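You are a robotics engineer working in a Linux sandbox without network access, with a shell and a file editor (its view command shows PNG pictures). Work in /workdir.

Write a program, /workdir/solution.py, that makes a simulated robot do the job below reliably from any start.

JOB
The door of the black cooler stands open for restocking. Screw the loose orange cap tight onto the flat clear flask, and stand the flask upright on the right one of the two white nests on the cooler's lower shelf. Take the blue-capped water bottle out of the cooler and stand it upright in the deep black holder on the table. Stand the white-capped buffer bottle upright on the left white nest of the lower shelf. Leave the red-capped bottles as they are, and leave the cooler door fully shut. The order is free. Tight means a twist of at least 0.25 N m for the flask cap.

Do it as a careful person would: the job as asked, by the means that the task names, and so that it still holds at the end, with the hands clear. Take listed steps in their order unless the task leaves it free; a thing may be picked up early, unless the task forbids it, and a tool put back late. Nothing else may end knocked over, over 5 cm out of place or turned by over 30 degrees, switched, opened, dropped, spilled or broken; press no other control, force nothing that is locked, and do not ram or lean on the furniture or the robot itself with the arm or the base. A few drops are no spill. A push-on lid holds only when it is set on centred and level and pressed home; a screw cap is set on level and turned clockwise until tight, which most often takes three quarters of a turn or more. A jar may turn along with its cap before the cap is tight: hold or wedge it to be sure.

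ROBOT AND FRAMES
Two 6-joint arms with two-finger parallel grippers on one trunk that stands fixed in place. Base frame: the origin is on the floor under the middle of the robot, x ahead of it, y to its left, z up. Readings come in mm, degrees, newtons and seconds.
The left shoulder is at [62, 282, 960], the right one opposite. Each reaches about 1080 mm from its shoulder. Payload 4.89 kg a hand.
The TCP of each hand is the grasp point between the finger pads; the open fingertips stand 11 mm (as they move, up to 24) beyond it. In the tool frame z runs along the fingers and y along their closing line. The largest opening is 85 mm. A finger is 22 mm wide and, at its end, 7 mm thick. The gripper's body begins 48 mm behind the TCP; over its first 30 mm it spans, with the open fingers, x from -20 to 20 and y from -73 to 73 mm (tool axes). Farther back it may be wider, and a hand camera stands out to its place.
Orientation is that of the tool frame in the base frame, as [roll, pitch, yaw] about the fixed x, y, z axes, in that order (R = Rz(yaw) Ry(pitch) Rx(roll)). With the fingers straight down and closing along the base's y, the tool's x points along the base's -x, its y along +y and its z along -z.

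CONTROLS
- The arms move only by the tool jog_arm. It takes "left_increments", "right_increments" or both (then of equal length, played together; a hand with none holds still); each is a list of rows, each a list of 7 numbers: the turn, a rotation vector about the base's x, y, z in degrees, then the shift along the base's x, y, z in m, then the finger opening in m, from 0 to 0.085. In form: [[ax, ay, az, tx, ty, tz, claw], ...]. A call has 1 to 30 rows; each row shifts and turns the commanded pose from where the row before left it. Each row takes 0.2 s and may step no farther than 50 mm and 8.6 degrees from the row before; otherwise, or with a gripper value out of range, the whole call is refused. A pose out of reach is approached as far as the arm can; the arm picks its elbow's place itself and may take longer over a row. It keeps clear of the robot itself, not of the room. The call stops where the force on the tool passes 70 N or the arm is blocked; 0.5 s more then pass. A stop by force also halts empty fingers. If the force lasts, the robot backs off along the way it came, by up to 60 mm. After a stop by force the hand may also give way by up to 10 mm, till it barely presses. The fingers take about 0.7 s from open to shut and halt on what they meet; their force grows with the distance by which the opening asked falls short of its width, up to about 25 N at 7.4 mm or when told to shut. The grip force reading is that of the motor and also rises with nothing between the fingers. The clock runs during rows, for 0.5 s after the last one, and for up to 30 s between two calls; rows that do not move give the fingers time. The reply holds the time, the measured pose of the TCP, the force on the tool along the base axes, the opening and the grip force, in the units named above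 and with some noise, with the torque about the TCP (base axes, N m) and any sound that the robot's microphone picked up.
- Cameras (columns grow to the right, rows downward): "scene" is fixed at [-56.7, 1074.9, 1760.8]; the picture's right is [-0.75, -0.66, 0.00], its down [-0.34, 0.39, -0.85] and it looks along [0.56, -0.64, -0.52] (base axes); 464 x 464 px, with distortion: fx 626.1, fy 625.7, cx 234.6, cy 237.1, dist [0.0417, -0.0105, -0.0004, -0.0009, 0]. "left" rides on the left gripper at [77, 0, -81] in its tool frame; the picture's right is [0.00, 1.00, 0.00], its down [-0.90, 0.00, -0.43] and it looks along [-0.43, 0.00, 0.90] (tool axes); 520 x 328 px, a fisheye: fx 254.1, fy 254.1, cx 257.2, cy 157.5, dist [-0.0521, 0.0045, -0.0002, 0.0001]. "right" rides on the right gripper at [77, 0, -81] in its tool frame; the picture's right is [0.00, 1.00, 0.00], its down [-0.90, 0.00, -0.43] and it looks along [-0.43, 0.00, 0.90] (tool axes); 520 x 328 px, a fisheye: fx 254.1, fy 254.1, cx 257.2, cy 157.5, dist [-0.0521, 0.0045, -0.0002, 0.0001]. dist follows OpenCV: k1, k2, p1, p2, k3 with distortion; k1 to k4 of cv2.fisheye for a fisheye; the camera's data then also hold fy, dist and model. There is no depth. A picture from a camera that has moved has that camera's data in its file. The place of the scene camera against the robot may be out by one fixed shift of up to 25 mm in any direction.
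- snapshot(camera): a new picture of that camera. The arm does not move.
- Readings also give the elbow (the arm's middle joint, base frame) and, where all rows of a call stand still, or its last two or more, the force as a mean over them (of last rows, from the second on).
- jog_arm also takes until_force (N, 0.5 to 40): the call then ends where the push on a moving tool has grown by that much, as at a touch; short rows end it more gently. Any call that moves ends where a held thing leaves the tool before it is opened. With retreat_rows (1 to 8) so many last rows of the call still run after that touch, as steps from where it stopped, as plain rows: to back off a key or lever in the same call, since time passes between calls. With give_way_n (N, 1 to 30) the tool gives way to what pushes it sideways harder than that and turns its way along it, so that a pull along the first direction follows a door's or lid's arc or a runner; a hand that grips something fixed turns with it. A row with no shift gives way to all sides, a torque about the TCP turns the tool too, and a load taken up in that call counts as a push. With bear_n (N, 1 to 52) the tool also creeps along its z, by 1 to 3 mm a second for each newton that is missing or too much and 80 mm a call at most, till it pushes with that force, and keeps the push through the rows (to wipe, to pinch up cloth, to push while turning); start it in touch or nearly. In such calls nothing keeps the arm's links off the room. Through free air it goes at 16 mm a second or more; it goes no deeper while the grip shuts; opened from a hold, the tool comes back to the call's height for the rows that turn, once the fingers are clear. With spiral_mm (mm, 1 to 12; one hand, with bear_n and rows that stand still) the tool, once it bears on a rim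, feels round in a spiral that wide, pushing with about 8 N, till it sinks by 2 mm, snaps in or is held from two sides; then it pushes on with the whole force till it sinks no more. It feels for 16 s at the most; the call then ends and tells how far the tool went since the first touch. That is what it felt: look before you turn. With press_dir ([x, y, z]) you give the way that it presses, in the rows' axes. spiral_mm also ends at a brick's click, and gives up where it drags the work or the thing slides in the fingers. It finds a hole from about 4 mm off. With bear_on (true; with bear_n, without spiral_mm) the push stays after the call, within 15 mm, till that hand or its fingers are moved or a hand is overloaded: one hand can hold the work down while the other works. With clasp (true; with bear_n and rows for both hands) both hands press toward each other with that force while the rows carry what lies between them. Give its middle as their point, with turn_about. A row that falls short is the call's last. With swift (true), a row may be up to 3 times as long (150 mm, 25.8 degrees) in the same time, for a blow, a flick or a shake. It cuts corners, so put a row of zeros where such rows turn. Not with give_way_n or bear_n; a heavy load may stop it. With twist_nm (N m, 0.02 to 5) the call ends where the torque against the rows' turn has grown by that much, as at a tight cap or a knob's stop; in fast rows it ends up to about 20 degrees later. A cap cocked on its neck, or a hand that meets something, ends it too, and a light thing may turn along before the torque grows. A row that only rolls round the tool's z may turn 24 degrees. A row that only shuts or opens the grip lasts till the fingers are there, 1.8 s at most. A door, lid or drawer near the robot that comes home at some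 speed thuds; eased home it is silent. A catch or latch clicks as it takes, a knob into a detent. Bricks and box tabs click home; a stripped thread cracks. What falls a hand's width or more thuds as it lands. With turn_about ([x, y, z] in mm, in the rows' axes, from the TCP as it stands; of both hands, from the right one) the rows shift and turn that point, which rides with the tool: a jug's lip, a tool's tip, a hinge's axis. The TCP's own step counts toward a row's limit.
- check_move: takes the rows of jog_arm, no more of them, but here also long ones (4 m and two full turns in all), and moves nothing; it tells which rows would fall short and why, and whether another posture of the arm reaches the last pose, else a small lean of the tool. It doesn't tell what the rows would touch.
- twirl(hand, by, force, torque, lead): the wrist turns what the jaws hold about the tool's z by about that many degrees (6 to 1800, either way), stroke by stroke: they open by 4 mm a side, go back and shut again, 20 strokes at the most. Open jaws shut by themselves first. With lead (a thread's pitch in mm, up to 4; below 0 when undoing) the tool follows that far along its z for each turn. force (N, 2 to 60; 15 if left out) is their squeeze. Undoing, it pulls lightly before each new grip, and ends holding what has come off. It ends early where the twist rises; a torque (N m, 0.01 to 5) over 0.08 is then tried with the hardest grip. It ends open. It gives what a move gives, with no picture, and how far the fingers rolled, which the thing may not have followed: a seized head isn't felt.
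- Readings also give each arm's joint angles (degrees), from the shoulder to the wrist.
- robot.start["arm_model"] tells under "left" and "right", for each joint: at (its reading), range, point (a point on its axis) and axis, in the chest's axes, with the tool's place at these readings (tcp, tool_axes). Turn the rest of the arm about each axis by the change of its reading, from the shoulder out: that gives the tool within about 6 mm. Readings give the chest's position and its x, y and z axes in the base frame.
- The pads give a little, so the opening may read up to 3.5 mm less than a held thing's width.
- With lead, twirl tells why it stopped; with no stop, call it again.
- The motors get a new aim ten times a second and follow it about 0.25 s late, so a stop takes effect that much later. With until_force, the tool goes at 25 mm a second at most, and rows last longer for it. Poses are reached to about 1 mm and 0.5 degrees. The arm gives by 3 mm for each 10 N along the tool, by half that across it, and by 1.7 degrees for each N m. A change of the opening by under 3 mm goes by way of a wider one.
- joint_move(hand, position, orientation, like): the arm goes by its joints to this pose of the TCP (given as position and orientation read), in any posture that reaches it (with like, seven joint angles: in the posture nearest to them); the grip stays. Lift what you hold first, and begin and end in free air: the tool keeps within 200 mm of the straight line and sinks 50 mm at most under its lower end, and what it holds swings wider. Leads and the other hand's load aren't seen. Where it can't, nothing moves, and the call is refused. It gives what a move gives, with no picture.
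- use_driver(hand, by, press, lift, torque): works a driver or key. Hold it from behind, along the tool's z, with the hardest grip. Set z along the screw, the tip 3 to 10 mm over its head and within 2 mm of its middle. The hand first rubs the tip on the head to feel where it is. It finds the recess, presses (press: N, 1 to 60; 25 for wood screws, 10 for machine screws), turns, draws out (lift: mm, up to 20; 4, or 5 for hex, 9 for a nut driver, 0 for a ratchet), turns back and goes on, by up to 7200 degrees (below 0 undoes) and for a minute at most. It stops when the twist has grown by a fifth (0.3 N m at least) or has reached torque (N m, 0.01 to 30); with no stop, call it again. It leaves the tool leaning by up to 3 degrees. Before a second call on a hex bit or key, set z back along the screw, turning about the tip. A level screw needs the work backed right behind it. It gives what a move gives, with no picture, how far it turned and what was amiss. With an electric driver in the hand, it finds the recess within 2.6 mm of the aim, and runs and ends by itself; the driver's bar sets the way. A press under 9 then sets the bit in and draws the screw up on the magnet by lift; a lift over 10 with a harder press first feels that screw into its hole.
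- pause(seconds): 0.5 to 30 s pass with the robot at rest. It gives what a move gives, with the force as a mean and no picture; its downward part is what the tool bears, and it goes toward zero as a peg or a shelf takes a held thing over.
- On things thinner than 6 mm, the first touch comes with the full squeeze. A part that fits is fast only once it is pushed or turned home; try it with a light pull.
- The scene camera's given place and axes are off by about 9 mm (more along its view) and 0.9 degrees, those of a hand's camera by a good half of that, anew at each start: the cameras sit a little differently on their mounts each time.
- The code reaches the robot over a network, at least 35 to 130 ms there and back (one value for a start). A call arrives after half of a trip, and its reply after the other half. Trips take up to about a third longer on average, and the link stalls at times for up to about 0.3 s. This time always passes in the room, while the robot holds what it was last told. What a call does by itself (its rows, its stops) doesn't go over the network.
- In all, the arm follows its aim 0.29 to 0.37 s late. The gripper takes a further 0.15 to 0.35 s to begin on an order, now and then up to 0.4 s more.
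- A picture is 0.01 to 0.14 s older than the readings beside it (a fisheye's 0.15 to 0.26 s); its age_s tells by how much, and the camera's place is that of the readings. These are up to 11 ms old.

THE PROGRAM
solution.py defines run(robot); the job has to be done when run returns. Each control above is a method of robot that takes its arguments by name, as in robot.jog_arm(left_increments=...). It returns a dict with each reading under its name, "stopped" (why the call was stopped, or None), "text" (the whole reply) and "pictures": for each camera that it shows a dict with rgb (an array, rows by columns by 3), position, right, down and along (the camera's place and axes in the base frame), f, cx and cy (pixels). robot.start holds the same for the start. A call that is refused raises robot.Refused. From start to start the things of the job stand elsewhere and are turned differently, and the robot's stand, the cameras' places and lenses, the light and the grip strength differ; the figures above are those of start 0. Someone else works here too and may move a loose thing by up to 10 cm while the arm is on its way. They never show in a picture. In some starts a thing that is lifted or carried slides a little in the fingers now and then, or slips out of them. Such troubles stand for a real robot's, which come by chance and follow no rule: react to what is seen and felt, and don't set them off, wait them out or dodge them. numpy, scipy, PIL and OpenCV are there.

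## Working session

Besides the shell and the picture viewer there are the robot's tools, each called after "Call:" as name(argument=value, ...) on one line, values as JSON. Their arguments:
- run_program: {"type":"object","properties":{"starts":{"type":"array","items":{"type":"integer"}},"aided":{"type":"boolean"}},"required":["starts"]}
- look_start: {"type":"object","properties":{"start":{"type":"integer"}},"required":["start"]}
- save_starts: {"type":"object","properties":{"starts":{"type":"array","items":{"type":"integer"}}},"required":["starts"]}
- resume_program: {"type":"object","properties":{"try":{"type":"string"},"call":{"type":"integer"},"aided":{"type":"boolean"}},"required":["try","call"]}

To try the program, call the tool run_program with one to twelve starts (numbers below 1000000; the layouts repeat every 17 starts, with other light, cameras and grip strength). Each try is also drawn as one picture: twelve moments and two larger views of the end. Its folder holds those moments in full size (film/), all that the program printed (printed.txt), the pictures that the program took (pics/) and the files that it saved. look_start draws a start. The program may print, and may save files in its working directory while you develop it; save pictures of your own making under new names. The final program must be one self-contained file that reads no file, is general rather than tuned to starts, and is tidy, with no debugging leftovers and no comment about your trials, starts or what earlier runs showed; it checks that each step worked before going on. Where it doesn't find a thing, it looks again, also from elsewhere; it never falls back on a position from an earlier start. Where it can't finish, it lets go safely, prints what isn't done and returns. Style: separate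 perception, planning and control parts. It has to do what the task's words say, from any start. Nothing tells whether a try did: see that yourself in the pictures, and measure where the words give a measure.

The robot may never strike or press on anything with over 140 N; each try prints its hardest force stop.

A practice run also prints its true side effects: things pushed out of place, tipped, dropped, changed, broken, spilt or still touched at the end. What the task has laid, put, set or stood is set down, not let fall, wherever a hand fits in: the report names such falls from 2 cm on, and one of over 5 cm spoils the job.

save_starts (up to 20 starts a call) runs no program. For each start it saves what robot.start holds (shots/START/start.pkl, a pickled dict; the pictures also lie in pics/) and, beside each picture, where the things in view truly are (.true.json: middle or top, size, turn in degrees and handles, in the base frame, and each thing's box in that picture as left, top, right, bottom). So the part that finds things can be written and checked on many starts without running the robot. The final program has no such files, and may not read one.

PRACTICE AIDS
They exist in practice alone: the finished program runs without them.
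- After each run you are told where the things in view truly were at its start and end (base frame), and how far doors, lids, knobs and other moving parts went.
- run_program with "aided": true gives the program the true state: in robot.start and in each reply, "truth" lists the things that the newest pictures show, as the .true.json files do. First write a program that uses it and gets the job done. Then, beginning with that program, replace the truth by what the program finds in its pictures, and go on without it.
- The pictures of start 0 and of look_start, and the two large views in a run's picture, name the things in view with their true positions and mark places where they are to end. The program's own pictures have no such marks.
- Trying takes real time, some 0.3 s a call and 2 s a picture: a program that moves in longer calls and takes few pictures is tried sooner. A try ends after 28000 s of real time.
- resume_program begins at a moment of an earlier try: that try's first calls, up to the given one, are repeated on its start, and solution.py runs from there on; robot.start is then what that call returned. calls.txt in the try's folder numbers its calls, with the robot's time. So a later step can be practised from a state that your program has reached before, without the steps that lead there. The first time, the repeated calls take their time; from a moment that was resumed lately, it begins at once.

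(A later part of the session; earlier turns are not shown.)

```bash
cd /workdir; ls -la . src dev; cat src/p0_head.py src/p1_perception.py
```

```text
.:
total 52
drwxr-xr-x  8 agent agent  4096 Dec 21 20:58 .
drwxr-xr-x 22 root  root   4096 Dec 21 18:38 ..
drwxr-xr-x  2 agent agent  4096 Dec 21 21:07 dev
drwxr-xr-x  2 agent agent  4096 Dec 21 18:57 pics
drwxr-xr-x 25 agent agent  4096 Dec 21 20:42 runs
drwxr-xr-x 19 agent agent  4096 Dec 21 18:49 shots
-rw-r--r--  1 agent agent 13548 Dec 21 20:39 solution.py
drwxr-xr-x  2 agent agent  4096 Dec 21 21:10 src
drwxr-xr-x  3 agent agent  4096 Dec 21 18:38 start0
-rw-r--r--  1 agent agent   731 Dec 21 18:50 summ.py

dev:
total 160
drwxr-xr-x 2 agent agent 4096 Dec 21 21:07 .
drwxr-xr-x 8 agent agent 4096 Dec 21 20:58 ..
-rw-r--r-- 1 agent agent  176 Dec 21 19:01 c0.npy
-rw-r--r-- 1 agent agent 2105 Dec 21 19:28 cam0.py
-rw-r--r-- 1 agent agent 3290 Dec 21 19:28 coll.py
-rw-r--r-- 1 agent agent  762 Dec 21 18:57 crop.py
-rw-r--r-- 1 agent agent 4427 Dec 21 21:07 dims.py
-rw-r--r-- 1 agent agent 1025 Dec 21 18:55 ex1.py
-rw-r--r-- 1 agent agent 1762 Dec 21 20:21 ex10.py
-rw-r--r-- 1 agent agent 8201 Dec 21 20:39 ex11.py
-rw-r--r-- 1 agent agent  944 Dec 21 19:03 ex2.py
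-rw-r--r-- 1 agent agent  661 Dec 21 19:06 ex3.py
-rw-r--r-- 1 agent agent 1116 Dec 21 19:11 ex4.py
-rw-r--r-- 1 agent agent 1919 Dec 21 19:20 ex5.py
-rw-r--r-- 1 agent agent 2628 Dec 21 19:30 ex6.py
-rw-r--r-- 1 agent agent 2674 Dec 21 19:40 ex7.py
-rw-r--r-- 1 agent agent 6972 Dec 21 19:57 ex8.py
-rw-r--r-- 1 agent agent  845 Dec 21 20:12 ex9.py
-rw-r--r-- 1 agent agent 2286 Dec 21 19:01 fit0.py
-rw-r--r-- 1 agent agent  804 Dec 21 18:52 kin0.py
-rw-r--r-- 1 agent agent 5347 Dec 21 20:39 lib0.py
-rw-r--r-- 1 agent agent  350 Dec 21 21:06 mk_mounts.py
-rw-r--r-- 1 agent agent 1055 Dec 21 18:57 mont.py
-rw-r--r-- 1 agent agent  602 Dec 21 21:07 mounts.pkl
-rw-r--r-- 1 agent agent  602 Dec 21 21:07 mounts0.pkl
-rw-r--r-- 1 agent agent 1254 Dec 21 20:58 pv.py
-rw-r--r-- 1 agent agent  940 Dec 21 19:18 rect.py
-rw-r--r-- 1 agent agent  945 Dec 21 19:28 s2.py
-rw-r--r-- 1 agent agent  842 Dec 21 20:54 t1.py
-rw-r--r-- 1 agent agent  487 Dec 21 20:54 t2.py
-rw-r--r-- 1 agent agent 2256 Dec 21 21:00 t3.py
-rw-r--r-- 1 agent agent  550 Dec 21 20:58 t4.py
-rw-r--r-- 1 agent agent 1169 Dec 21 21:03 t5.py
-rw-r--r-- 1 agent agent 2610 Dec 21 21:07 t6.py
-rw-r--r-- 1 agent agent  523 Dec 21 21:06 t7.py

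src:
total 64
drwxr-xr-x 2 agent agent  4096 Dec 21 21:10 .
drwxr-xr-x 8 agent agent  4096 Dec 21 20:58 ..
-rw-r--r-- 1 agent agent  3751 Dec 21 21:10 p0_head.py
-rw-r--r-- 1 agent agent 24367 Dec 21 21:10 p1_perception.py
-rw-r--r-- 1 agent agent 19390 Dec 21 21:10 p2_planning.py
-rw-r--r-- 1 agent agent  5158 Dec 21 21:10 p3_control.py
"""Cap the flask, restock the cooler and shut its door.

Parts: geometry, perception (edge models fitted to hand-camera pictures), planning
(kinematics and clearance), control (checked moves) and the job itself.
Lengths are in mm and angles in degrees, in the robot's base frame unless noted.
"""
from collections import namedtuple
from copy import copy
from functools import cached_property

import cv2
import numpy as np
from scipy.spatial.transform import Rotation

# ======================================================================================
# Geometry
# ======================================================================================

EX, EY, EZ = np.eye(3)

TABLE_Z = 800.0
SHELF_Z, NEST_Z = 1001.0, 1015.0
HOLDER_FLOOR = 6.0
CAP_RADIUS, CAP_HEIGHT = 14.5, 17.0
FLASK_HEIGHT, BOTTLE_HEIGHT, BOTTLE_RADIUS = 156.0, 179.0, 37.0

# The bench frame rides with the furniture; it equals the base frame when the robot
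# stands at its nominal place.
LEFT_NEST = np.array([800.0, 0.0, NEST_Z])
RIGHT_NEST = np.array([800.0, -135.0, NEST_Z])
DOOR_HINGE = np.array([666.0, -341.0, 0.0])
DOOR_LENGTH = 575.0


class Unfinished(Exception):
    """A step cannot be completed."""


def turn(axis, angle):
    """Rotation matrix about a unit axis."""
    x, y, z = axis
    cross = np.array([[0, -z, y], [z, 0, -x], [-y, x, 0]])
    angle = np.radians(angle)
    return np.eye(3) + np.sin(angle) * cross + (1 - np.cos(angle)) * cross @ cross


def heading(vector):
    return np.degrees(np.arctan2(vector[1], vector[0]))


def wrap(angle, period=360.0):
    return (angle + period / 2) % period - period / 2


def unit(vectors):
    return vectors / (np.linalg.norm(vectors, axis=-1, keepdims=True) + 1e-12)


def rotation_between(start, end):
    """Rotation vector, in degrees, that takes one orientation to another."""
    return Rotation.from_matrix(end @ start.T).as_rotvec(degrees=True)


def pointing(azimuth, pitch, roll=0.0):
    """Tool axes with the fingers along an azimuth, pitched down; roll 0 has the camera on top."""
    level = np.array([[0.0, 0, 1], [0, -1, 0], [1, 0, 0]])
    return turn(EZ, azimuth) @ turn(EY, pitch) @ level @ turn(EZ, roll)


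def downward(yaw):
    """Tool axes with the fingers straight down; the camera faces along the yaw."""
    return pointing(yaw, 90, 180)


class Pose:
    """A position with axes (the columns of a rotation matrix)."""

    def __init__(self, position, axes=np.eye(3)):
        self.position = np.array(position, float)
        self.axes = np.array(axes, float)

    def __matmul__(self, other):
        return Pose(self.outward(other.position), self.axes @ other.axes)

    def inverse(self):
        return Pose(-self.position @ self.axes, self.axes.T)

    def outward(self, points):
        return np.asarray(points) @ self.axes.T + self.position

    def inward(self, points):
        return (np.asarray(points) - self.position) @ self.axes

    def shifted(self, shift):
        return Pose(self.position + shift, self.axes)

    def turned(self, axis, angle, pivot):
        rotation = turn(axis, angle)
        return Pose(pivot + rotation @ (self.position - pivot), rotation @ self.axes)

    def at_height(self, z):
        return Pose((*self.position[:2], z), self.axes)

    def distance(self, other):
        return np.linalg.norm(self.position - other.position)

    @property
    def yaw(self):
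        return heading(self.axes[:, 0])

    @property
    def tilt(self):
        return np.degrees(np.arccos(np.clip(self.axes[2, 2], -1, 1)))


def upright(position, yaw=0.0):
    return Pose(position, turn(EZ, yaw))


def fingertip_reach(opening):
    """How far the fingertips stand beyond the TCP."""
    return 24.0 - 13.0 * (max(opening, 0.0) / 85.0) ** 3


# ======================================================================================
# Perception
# ======================================================================================

# Picture channels. An outline is expected to be higher inside than outside in its channel.
LIGHT, SLATE, ORANGE, BLUE = range(4)
CLEAR_EDGE = np.array([2.0, 4.0, 4.0, 4.0])
EDGE_BLEED = 0.3  # pixels by which blur widens an outline

Part = namedtuple("Part", "vertices channel")
Edges = namedtuple("Edges", "points tangents channels")
Freedom = namedtuple("Freedom", "axis pivot spread")
Match = namedtuple("Match", "pose quality")
Load = namedtuple("Load", "thing in_hand")


def round_part(channel, *rings):
    """A convex solid of revolution from (radius, height) rings."""
    angles = np.linspace(0, 2 * np.pi, 48, endpoint=False)
    return Part(np.array([(r * np.cos(a), r * np.sin(a), z) for r, z in rings for a in angles]),
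                channel)


def block_part(channel, *levels, corner=1.0, middle=(0, 0, 0)):
    """A convex solid from (length, width, height) rectangles with rounded corners."""
    angles = np.radians([quarter + a for quarter in (0, 90, 180, 270) for a in (1, 30, 60, 89)])
    around = np.column_stack([np.cos(angles), np.sin(angles)])
    rings = []
    for length, width, z in levels:
        radius = min(corner, width / 2)
        ring = np.sign(around) * (length / 2 - radius, width / 2 - radius) + radius * around
        rings.append(np.column_stack([ring, np.full(len(ring), z)]))
    return Part(np.vstack(rings) + middle, channel)


# A shape is a tuple of convex parts, origin under its middle; earlier parts hide later ones.
LOOSE_CAP = (round_part(ORANGE, (14.3, 0.3), (14.7, 15.2), (13.4, 17)),)
COLLAR = (round_part(ORANGE, (14.3, 136.8), (14.4, 138.6)),)
SEATED_TOP = (round_part(ORANGE, (13.9, 136.5), (14.5, 147), (14.4, 160.3), (13.7, 161.8)),)
SCREWED_TOP = (round_part(ORANGE, (13.9, 136.5), (14.5, 144), (14.4, 157.1), (13.7, 158.6)),)
FLASK_BODY = block_part(LIGHT, (81.2, 37.8, 0.7), (81.4, 38.8, 91.6), (25, 10.5, 131), corner=9.0)
BOTTLE_CAP_RINGS = ((20.1, 159.1), (20.2, 177), (19.2, 178.5))
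BLUE_TOP = (round_part(BLUE, (19.7, 153.5), *BOTTLE_CAP_RINGS),)
WHITE_TOP = (round_part(LIGHT, *BOTTLE_CAP_RINGS),)
BOTTLE_BODY = round_part(LIGHT, (34.2, 0), (36.6, 4), (36.6, 121), (17.5, 152.6))
HOLDER = (block_part(SLATE, (139.2, 97, 1), (140.2, 95.5, 31.4)),)
NESTS = tuple(block_part(LIGHT, (140.8, 97.2, -5.2), (139.2, 98.7, -1.4), middle=nest - LEFT_NEST)
              for nest in (LEFT_NEST, RIGHT_NEST))
DOOR_RAIL = (block_part(SLATE, (520, 42, 820), (520, 42, 872), middle=(310, -13, 0)),)


def outline(shape, eye, count=40):
    """Points along the silhouettes of a shape as seen from an eye in the shape's frame."""
    found, nearer = [], []
    for part in shape:
        along = unit(part.vertices.mean(0) - eye)
        right = unit(np.cross(along, EX if abs(along[0]) < 0.7 else EY))
        basis = np.column_stack([right, np.cross(along, right), along])

        def flatten(points, basis=basis):
            local = (points - eye) @ basis
            return (1000 * local[:, :2] / np.maximum(local[:, 2:], 1.0)).astype(np.float32)

        flat = flatten(part.vertices)
        order = cv2.convexHull(flat, returnPoints=False)[:, 0]
        ring = part.vertices[np.append(order, order[0])]
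        spans = np.linalg.norm(np.diff(flat[np.append(order, order[0])], axis=0), axis=1)
        marks = np.append(0, np.cumsum(spans))
        stops = (np.arange(count) + 0.5) * marks[-1] / count
        side = np.searchsorted(marks, stops) - 1
        steps = ring[side + 1] - ring[side]
        points = ring[side] + steps * ((stops - marks[side]) / spans[side])[:, None]
        shown = np.ones(count, bool)
        for cover, cover_flatten in nearer:
            shown &= [cv2.pointPolygonTest(cover, tuple(map(float, p)), True) < -8
                      for p in cover_flatten(points)]
        nearer.append((flat[order], flatten))
        found.append((points[shown], unit(steps[shown]), np.full(shown.sum(), part.channel)))
    return Edges(*map(np.concatenate, zip(*found)))


class Mount:
    """The correction from a hand camera's stated place to its true one."""

    def __init__(self):
        self.error = np.zeros(6)

    @property
    def pose(self):
        return Pose(self.error[:3], Rotation.from_rotvec(self.error[3:], degrees=True).as_matrix())


class View:
    """One fisheye picture with the pose of the hand that took it."""

    def __init__(self, picture, hand, opening, mount, load=None):
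        self.rgb = np.asarray(picture["rgb"], np.float32)
        self.stated = Pose(picture["position"],
                           np.column_stack([picture[key] for key in ("right", "down", "along")]))
        self.focal = np.array([picture["f"], picture["fy"]])
        self.centre = np.array([picture["cx"], picture["cy"]])
        self.distortion = np.array(picture["dist"][:4])
        self.hand, self.opening, self.mount, self.load = hand, opening, mount, load
        self._slopes = {}

    @property
    def camera(self):
        return self.stated @ self.mount.pose

    def _stretch(self, angle):
        square = angle * angle
        k1, k2, k3, k4 = self.distortion
        return 1 + square * (k1 + square * (k2 + square * (k3 + square * k4)))

    def project(self, points):
        local = self.camera.inward(points)
        radius = np.hypot(local[..., 0], local[..., 1]) + 1e-9
        angle = np.minimum(np.arctan2(radius, local[..., 2]), 1.6)
        scale = angle * self._stretch(angle) / radius
        return local[..., :2] * scale[..., None] * self.focal + self.centre

    @cached_property
    def channels(self):
        light = 60 * np.log(self.rgb.mean(2) + 15)
        blueness = 180 * np.log((self.rgb[..., 2] + 15) / (self.rgb[..., 0] + 15))
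        slate = cv2.GaussianBlur(blueness - 0.4 * light, (0, 0), 0.8)
        red, green, blue = np.moveaxis(25 * np.sqrt(self.rgb + 5), -1, 0)
        orange = np.minimum(red - green, np.maximum(3 * (green - blue), 0) + 10)
        return np.stack([light, slate, orange, blue - red])

    def slopes(self, blur):
        """Channel gradients, as rise per blur width: [channel, row, column, direction]."""
        if blur not in self._slopes:
            smooth = [cv2.GaussianBlur(c, (0, 0), blur) for c in self.channels]
            self._slopes[blur] = np.stack([np.stack(np.gradient(c)[::-1], -1) for c in smooth]) * max(blur, 1)
        return self._slopes[blur]

    @cached_property
    def lens_area(self):
        rows, columns = np.indices(self.rgb.shape[:2])
        inside = np.hypot(columns - self.centre[0], rows - self.centre[1]) < self.rgb.shape[1] / 2 - 8
        inside[:3], inside[-3:], inside[:, :3], inside[:, -3:] = False, False, False, False
        return inside

    @cached_property
    def free_area(self):
        """The part of the picture that neither the gripper nor its load covers."""
        tip, gap = fingertip_reach(self.opening), self.opening / 2
        blocks = [((12, gap - 1, gap + 10, tip + 1), (12, gap - 1, gap + 18, tip - 40)),
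                  ((19, gap - 2, gap + 22, tip - 42), (20, 0, 62, -72))]
        solids = [self.hand.outward([(sign * x, side * y, z) for x, inner, outer, z in block
                                     for sign in (-1, 1) for y in (inner, outer)])
                  for side in (-1, 1) for block in blocks]
        if self.load:
            pose = self.hand @ self.load.in_hand
            solids += [pose.outward(part.vertices) for part in self.load.thing.shape]
        return self.lens_area & ~self._covered(solids)

    def _covered(self, solids):
        mask = np.zeros(self.rgb.shape[:2], np.uint8)
        for corners in solids:
            if self.camera.inward(corners)[:, 2].min() > 0:
                cv2.fillConvexPoly(mask, cv2.convexHull(self.project(corners).astype(np.int32)), 1)
        return cv2.dilate(mask, np.ones((5, 5), np.uint8)).astype(bool)

    def behind(self, solids):
        """The same view without the parts that some convex solids cover."""
        view = copy(self)
        view.free_area = self.free_area & ~self._covered(solids)
        return view

    def cells(self, pixels, in_hand=False):
        """Rows and columns of pixels, and which of them can be seen."""
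        height, width = self.rgb.shape[:2]
        rows = np.clip(np.rint(pixels[..., 1]), 0, height - 1).astype(int)
        columns = np.clip(np.rint(pixels[..., 0]), 0, width - 1).astype(int)
        return rows, columns, (self.lens_area if in_hand else self.free_area)[rows, columns]
< truncated lines 362-378 >
...pixels, normals, channels = view.trace(shape, pose)
    steps = np.arange(-reach - 0.5, reach + 0.51, 0.25)
    line = (pixels[:, None] + steps[:, None] * normals[:, None]).astype(np.float32)
    rise = np.zeros(line.shape[:2])
    for channel in np.unique(channels):
        rows = channels == channel
        slope = cv2.remap(view.slopes(0.7)[channel], line[rows, :, 0], line[rows, :, 1], cv2.INTER_CUBIC)
        rise[rows] = (slope * normals[rows, None]).sum(-1) / CLEAR_EDGE[channel]
    before, middle, after = rise[:, :-4], rise[:, 2:-2], rise[:, 4:]
    peaks = np.where((middle >= rise[:, 1:-3]) & (middle >= rise[:, 3:-1]) & (middle > 0), middle, 0)
    best = (np.sqrt(peaks) * np.exp(-0.5 * (steps[2:-2] / reach) ** 2)).argmax(1)
    pick = np.arange(len(best)), best
    curve = np.minimum(before[pick] - 2 * middle[pick] + after[pick], -1e-6)
    between = np.clip(0.25 * (before[pick] - after[pick]) / curve, -0.25, 0.25)
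    offsets = steps[2:-2][best] + between + EDGE_BLEED
    strengths = np.where(view.cells(pixels, in_hand)[2], np.tanh(peaks[pick]) ** 2, np.nan)
    rates = np.column_stack([((view.project(points + 0.1 * e) - pixels) * normals).sum(1) / 0.1
                             for e in np.eye(3)])
    return points, rates, offsets, strengths


def quality(views, shape, pose, in_hand=False):
    """The share of a shape's outline that lies on edges in the pictures."""
    hits, seen, total = 0.0, 0, 0
    for view in views:
        _, _, offsets, strengths = edge_offsets(view, shape, pose, 2.0, in_hand)
        hits += np.nansum(strengths * np.exp(-0.5 * (offsets / 1.2) ** 2))
        seen, total = seen + np.isfinite(strengths).sum(), max(total, len(offsets))
    return hits / max(seen, 0.6 * total)


def standing(pose, oblong=False):
    """The ways in which a thing can move on a level surface."""
    shifts = [Freedom(EX, None, 30.0), Freedom(EY, None, 30.0)]
    return shifts + [Freedom(EZ, pose.position, 20.0)] * oblong


def _motion_rates(points, rates, freedoms):
    return np.column_stack([rates @ axis if pivot is None else
                            (rates * np.cross(np.radians(axis), points - pivot)).sum(1)
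                            for axis, pivot, _ in freedoms])


def adjust(targets, reaches=(5, 3, 2, 1.5), calibrate=False, in_hand=False):
    """Fits (views, shape, pose, freedoms) targets to their pictures and returns the poses.

    With calibrate, the camera mount is fitted along with them.
    """
    poses = [target[2] for target in targets]
    starts = np.cumsum([6] + [len(target[3]) for target in targets])
    mount = targets[0][0][0].mount
    mount_spread = [6.0] * 3 + [0.7] * 3 if calibrate else [1e-4] * 6
    stiffness = 1 / np.square(mount_spread + [f.spread for target in targets for f in target[3]])
    moved = np.zeros(starts[-1])
    moved[:6] = mount.error * calibrate
    for reach in reaches:
        blocks = []
        for (views, shape, _, freedoms), pose, start in zip(targets, poses, starts):
            for view in views:
                points, rates, offsets, strengths = edge_offsets(view, shape, pose, reach, in_hand)
                camera = view.camera
                mount_freedoms = [Freedom(axis, pivot, 0) for pivot in (None, camera.position)
                                  for axis in camera.axes.T]
                rows = np.zeros((len(points), starts[-1]))
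                rows[:, :6] = -_motion_rates(points, rates, mount_freedoms)
                rows[:, start:start + len(freedoms)] = _motion_rates(points, rates, freedoms)
                blocks.append((rows, offsets, np.nan_to_num(strengths)))
        rows, offsets, strengths = map(np.concatenate, zip(*blocks))
        step = np.zeros(starts[-1])
        for tolerance in (reach, reach / 2, reach / 3):
            weights = strengths / (1 + ((offsets - rows @ step) / tolerance) ** 2) ** 2
            step = np.linalg.solve(rows.T @ (rows * weights[:, None]) + np.diag(stiffness),
                                   rows.T @ (weights * offsets) - stiffness * moved)
        moved += step
        if calibrate:
            mount.error = moved[:6].copy()
        for index, (target, start) in enumerate(zip(targets, starts)):
            for (axis, pivot, _), amount in zip(target[3], step[start:]):
                pose = poses[index]
                poses[index] = pose.shifted(amount * axis) if pivot is None else pose.turned(axis, amount, pivot)
    return poses


def scan(views, shape, pose, shifts, step, in_hand=False):
    """Scores a shape at a pose moved by each of many shifts, which lie a step apart."""
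    hits, seen, total = np.zeros(len(shifts)), np.zeros(len(shifts)), 0
    for view in views:
        points, _, normals, channels = view.trace(shape, pose)
        spacing = step * view.focal[0] / np.linalg.norm(points - view.camera.position, axis=1).min()
        slopes = view.slopes(1.5 if spacing < 4 else 2.5 if spacing < 7 else 4.0)
        rows, columns, shown = view.cells(view.project(points + shifts[:, None]), in_hand)
        rise = (slopes[channels, rows, columns] * normals).sum(-1) / CLEAR_EDGE[channels]
        hits += (np.tanh(np.maximum(rise, 0) / 1.5) * shown).sum(1)
        seen, total = seen + shown.sum(1), total + len(points)
    return hits / np.maximum(seen, 0.6 * total)


def grid(first, second, radius, step):
    ticks = np.arange(-radius, radius + 0.1, step)
    return np.array([a * first + b * second for a in ticks for b in ticks])


def search(views, shape, guesses, radius=24.0, oblong=False, keep=4):
    """The best match of a standing thing within a radius of any of the guessed poses."""
    shifts = grid(EX, EY, radius, 4.0)
    ranked = []
    for guess in guesses:
        scores = scan(views, shape, guess, shifts, 4.0)
        ranked.append(Match(guess.shifted(shifts[scores.argmax()]), scores.max()))
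    matches = []
    for pose, _ in sorted(ranked, key=lambda match: -match.quality)[:keep]:
        pose, = adjust([(views, shape, pose, standing(pose, oblong))])
        matches.append(Match(pose, quality(views, shape, pose)))
    return max(matches, key=lambda match: match.quality)


def tiles(frame, x_range, y_range, z, yaws=(0,)):
    """Guesses that cover an area of a level surface."""
    return [frame @ upright((x, y, z), yaw) for yaw in yaws
            for x in np.arange(x_range[0] + 24, x_range[1] + 24, 48)
            for y in np.arange(y_range[0] + 24, y_range[1] + 24, 48)]


def share_in_view(view, shape, pose):
    return view.cells(view.trace(shape, pose)[1])[2].mean()


class Thing:
    """A loose thing: its coloured top, its body, its solid blocks and its last seen pose."""

    def __init__(self, name, top, body, blocks, grip_width=None, oblong=False):
        self.name, self.top, self.body, self.blocks = name, top, body, blocks
        self.grip_width, self.oblong = grip_width, oblong
        self.pose = None

    @property
    def shape(self):
        return self.top + self.body


class Scene:
    """What is known of the room; kept up to date from the left hand's pictures."""

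    def __init__(self):
        bottle = [(74, 74, 140, 37), (42, 42, BOTTLE_HEIGHT, 21)]
        self.cap = Thing("orange cap", LOOSE_CAP, (), [(29, 29, CAP_HEIGHT, 14.5)], 28.3)
        self.flask = Thing("flask", COLLAR, (FLASK_BODY,),
                           [(82, 39, 105, 9), (52, 29, 125, 9), (29, 29, 160, 14.5)], 38.7, oblong=True)
        self.water = Thing("water bottle", BLUE_TOP, (BOTTLE_BODY,), bottle, 72.5)
        self.buffer = Thing("buffer bottle", WHITE_TOP, (BOTTLE_BODY,), bottle, 72.5)
        self.holder = Thing("black holder", (), HOLDER, [(140, 98, 42, 1)], oblong=True)
        self.things = [self.cap, self.flask, self.water, self.buffer, self.holder]
        self.bench = None
        self.door_angle = None

    def in_cooler(self, position):
        x, y, _ = self.bench.inward(position)
        return x > 690 and y < 210

    def find_bench(self, views):
        """Finds the furniture from the two nests of the lower shelf."""
        guesses = tiles(Pose((0, 0, 0)), (680, 920), (-120, 170), NEST_Z, (0, -5, 5))
        pose, match = search(views, NESTS, guesses, oblong=True)
        if match > 0.45:
            self.bench = pose @ Pose(-LEFT_NEST)
        return match > 0.45

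    def door(self, angle):
        """The door's frame: x runs from the hinge to the free edge, y points outward."""
        return self.bench @ upright(DOOR_HINGE, 90 + angle)

    def find_door(self, views):
        angles = np.arange(0.0, 121.0)
        scores = [scan(views, DOOR_RAIL, self.door(a), np.zeros((1, 3)), 8.0)[0] for a in angles]
        if max(scores) > 0.22:
            self.door_angle = angles[np.argmax(scores)]
        return max(scores) > 0.22

    def calibrate(self, cooler_views, table_views):
        """Finds the things on the table and fits the camera mount to all that was seen."""
        cap = search(table_views, LOOSE_CAP, self._table_tiles()).pose
        adjust([(table_views, LOOSE_CAP, cap, standing(cap))], (16, 12, 8, 5, 3, 2), calibrate=True)
        things = [thing for thing in (self.cap, self.flask, self.buffer, self.holder)
                  if self.find(thing, table_views, self._table_tiles())]
        if len(things) < 3:
            table_views[0].mount.error = np.zeros(6)
            return False
        nests = search(cooler_views, NESTS, [self.bench @ Pose(LEFT_NEST)], oblong=True).pose
        targets = [(table_views, t.shape, t.pose, standing(t.pose, t.oblong)) for t in things]
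        *poses, nests = adjust(targets + [(cooler_views, NESTS, nests, standing(nests, True))],
                               (4, 3, 2, 1.5, 1.5), calibrate=True)
        for thing, pose in zip(things, poses):
            thing.pose = pose
        self.bench = nests @ Pose(-LEFT_NEST)
        return True

    def _table_tiles(self):
        return tiles(self.bench, (600, 1030), (240, 720), TABLE_Z)

    def _cooler_tiles(self):
        return [guess for z in (NEST_Z, SHELF_Z) for guess in tiles(self.bench, (735, 925), (-220, 120), z)]

    def _uncovered(self, thing, view):
        """A view without the parts where other things stand before a thing."""
        if thing.pose is None:
            return view
        eye = view.camera.position[:2]
        reach = np.inf if thing is self.holder else np.linalg.norm(thing.pose.position[:2] - eye)
        return view.behind([other.pose.outward(part.vertices) for other in self.things
                            if other not in (thing, self.holder) and other.pose is not None
                            and np.linalg.norm(other.pose.position[:2] - eye) < reach
                            for part in other.shape])

    def find(self, thing, views, guesses, radius=24.0):
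        """Looks for a thing near the guessed poses and notes where it stands."""
        if thing is self.holder:
            return self._find_holder([self._uncovered(thing, view) for view in views], guesses, radius)
        match = search(views, thing.shape if thing is self.buffer else thing.top, guesses, radius)
        if thing.oblong and match.quality >= 0.6:
            turned = [upright(match.pose.position, yaw) for yaw in range(0, 180, 6)]
            match = search(views, thing.shape, turned, 0.0, oblong=True)
        if match.quality >= 0.6:
            thing.pose = match.pose
        return match.quality >= 0.6

    def _find_holder(self, views, guesses, radius):
        yaw = (self.holder.pose or self.bench).yaw
        near = len(guesses) == 1
        for turns in ([0],) if near else ([0], range(-80, 91, 10)):
            turned = [upright(guess.position, yaw + angle) for guess in guesses for angle in turns]
            match = search(views, HOLDER, turned, radius, oblong=True)
            if match.quality >= (0.4 if near else 0.52):
                self.holder.pose = match.pose
                return True
        return False

    def confirm(self, thing, view):
        """Whether a thing still stands where it was last seen; refines its pose if so."""
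        return thing.pose is not None and self.find(thing, [view], [thing.pose], 8.0)

    def _faces_cooler(self, view):
        return self.in_cooler(view.hand.outward((0, 0, 260)))

    def track(self, thing, view):
        """Finds a thing at its last place or anywhere on the surface that the view faces."""
        return self.confirm(thing, view) or self.find(
            thing, [view], self._cooler_tiles() if self._faces_cooler(view) else self._table_tiles())

    def watch(self, view, besides=None):
        """Follows the bystanders that should be in a picture; tells whether one was moved."""
        moved = False
        for thing in self.things:
            last = thing.pose
            if thing is besides or last is None or self.in_cooler(last.position) != self._faces_cooler(view):
                continue
            if share_in_view(self._uncovered(thing, view), thing.shape, last) < 0.75:
                continue
            if not self.confirm(thing, view):
                self.find(thing, [view], tiles(last, (-120, 120), (-120, 120), 0))
            if thing.pose.distance(last) > 6:
                moved = True
            else:
                thing.pose = last
        return moved


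def measure_in_hand(view, load):
    """The pose of a held thing in the tool frame, from its coloured top; None if not seen."""
    hand, top = view.hand, load.thing.top
    expected = hand @ load.in_hand
    closing, along = hand.axes[:, 1], expected.axes[:, 2]
    across = unit(np.cross(closing, along))
    freedoms = [Freedom(along, None, 10.0), Freedom(closing, None, 1.0),
                Freedom(closing, hand.position, 1.5), Freedom(across, hand.position, 0.5)]
    shifts = grid(along, across, 39.0, 1.5)
    likeliest = expected.shifted(shifts[scan([view], top, expected, shifts, 1.5, in_hand=True).argmax()])
    poses = [adjust([([view], top, guess, freedoms + [Freedom(across, None, spread)])],
                    (10, 7, 5, 3, 2, 1.5), in_hand=True)[0]
             for guess, spread in ((expected, 0.4), (likeliest, 5.0))]
    qualities = [quality([view], top, pose, in_hand=True) for pose in poses]
    if max(qualities) < 0.45:
        return None
    return hand.inverse() @ poses[int(qualities[1] > qualities[0] + 0.03)]


def measure_hanging_yaw(view, load):
    """The flask's pose in the tool frame, with its turn about the cap that the fingers hold."""
    pose = view.hand @ load.in_hand
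    axis, body = pose.axes[:, 2], load.thing.body
    turned = [pose.turned(axis, angle, pose.position) for angle in range(-90, 90, 3)]
    pose = max(turned, key=lambda guess: scan([view], body, guess, np.zeros((1, 3)), 3.0)[0])
    freedoms = standing(pose, oblong=True)
    fitted, = adjust([([view], body, pose, freedoms)])
    if quality([view], body, fitted) < 0.4:
        return None
    return view.hand.inverse() @ pose.turned(axis, wrap(fitted.yaw - pose.yaw), pose.position)
```

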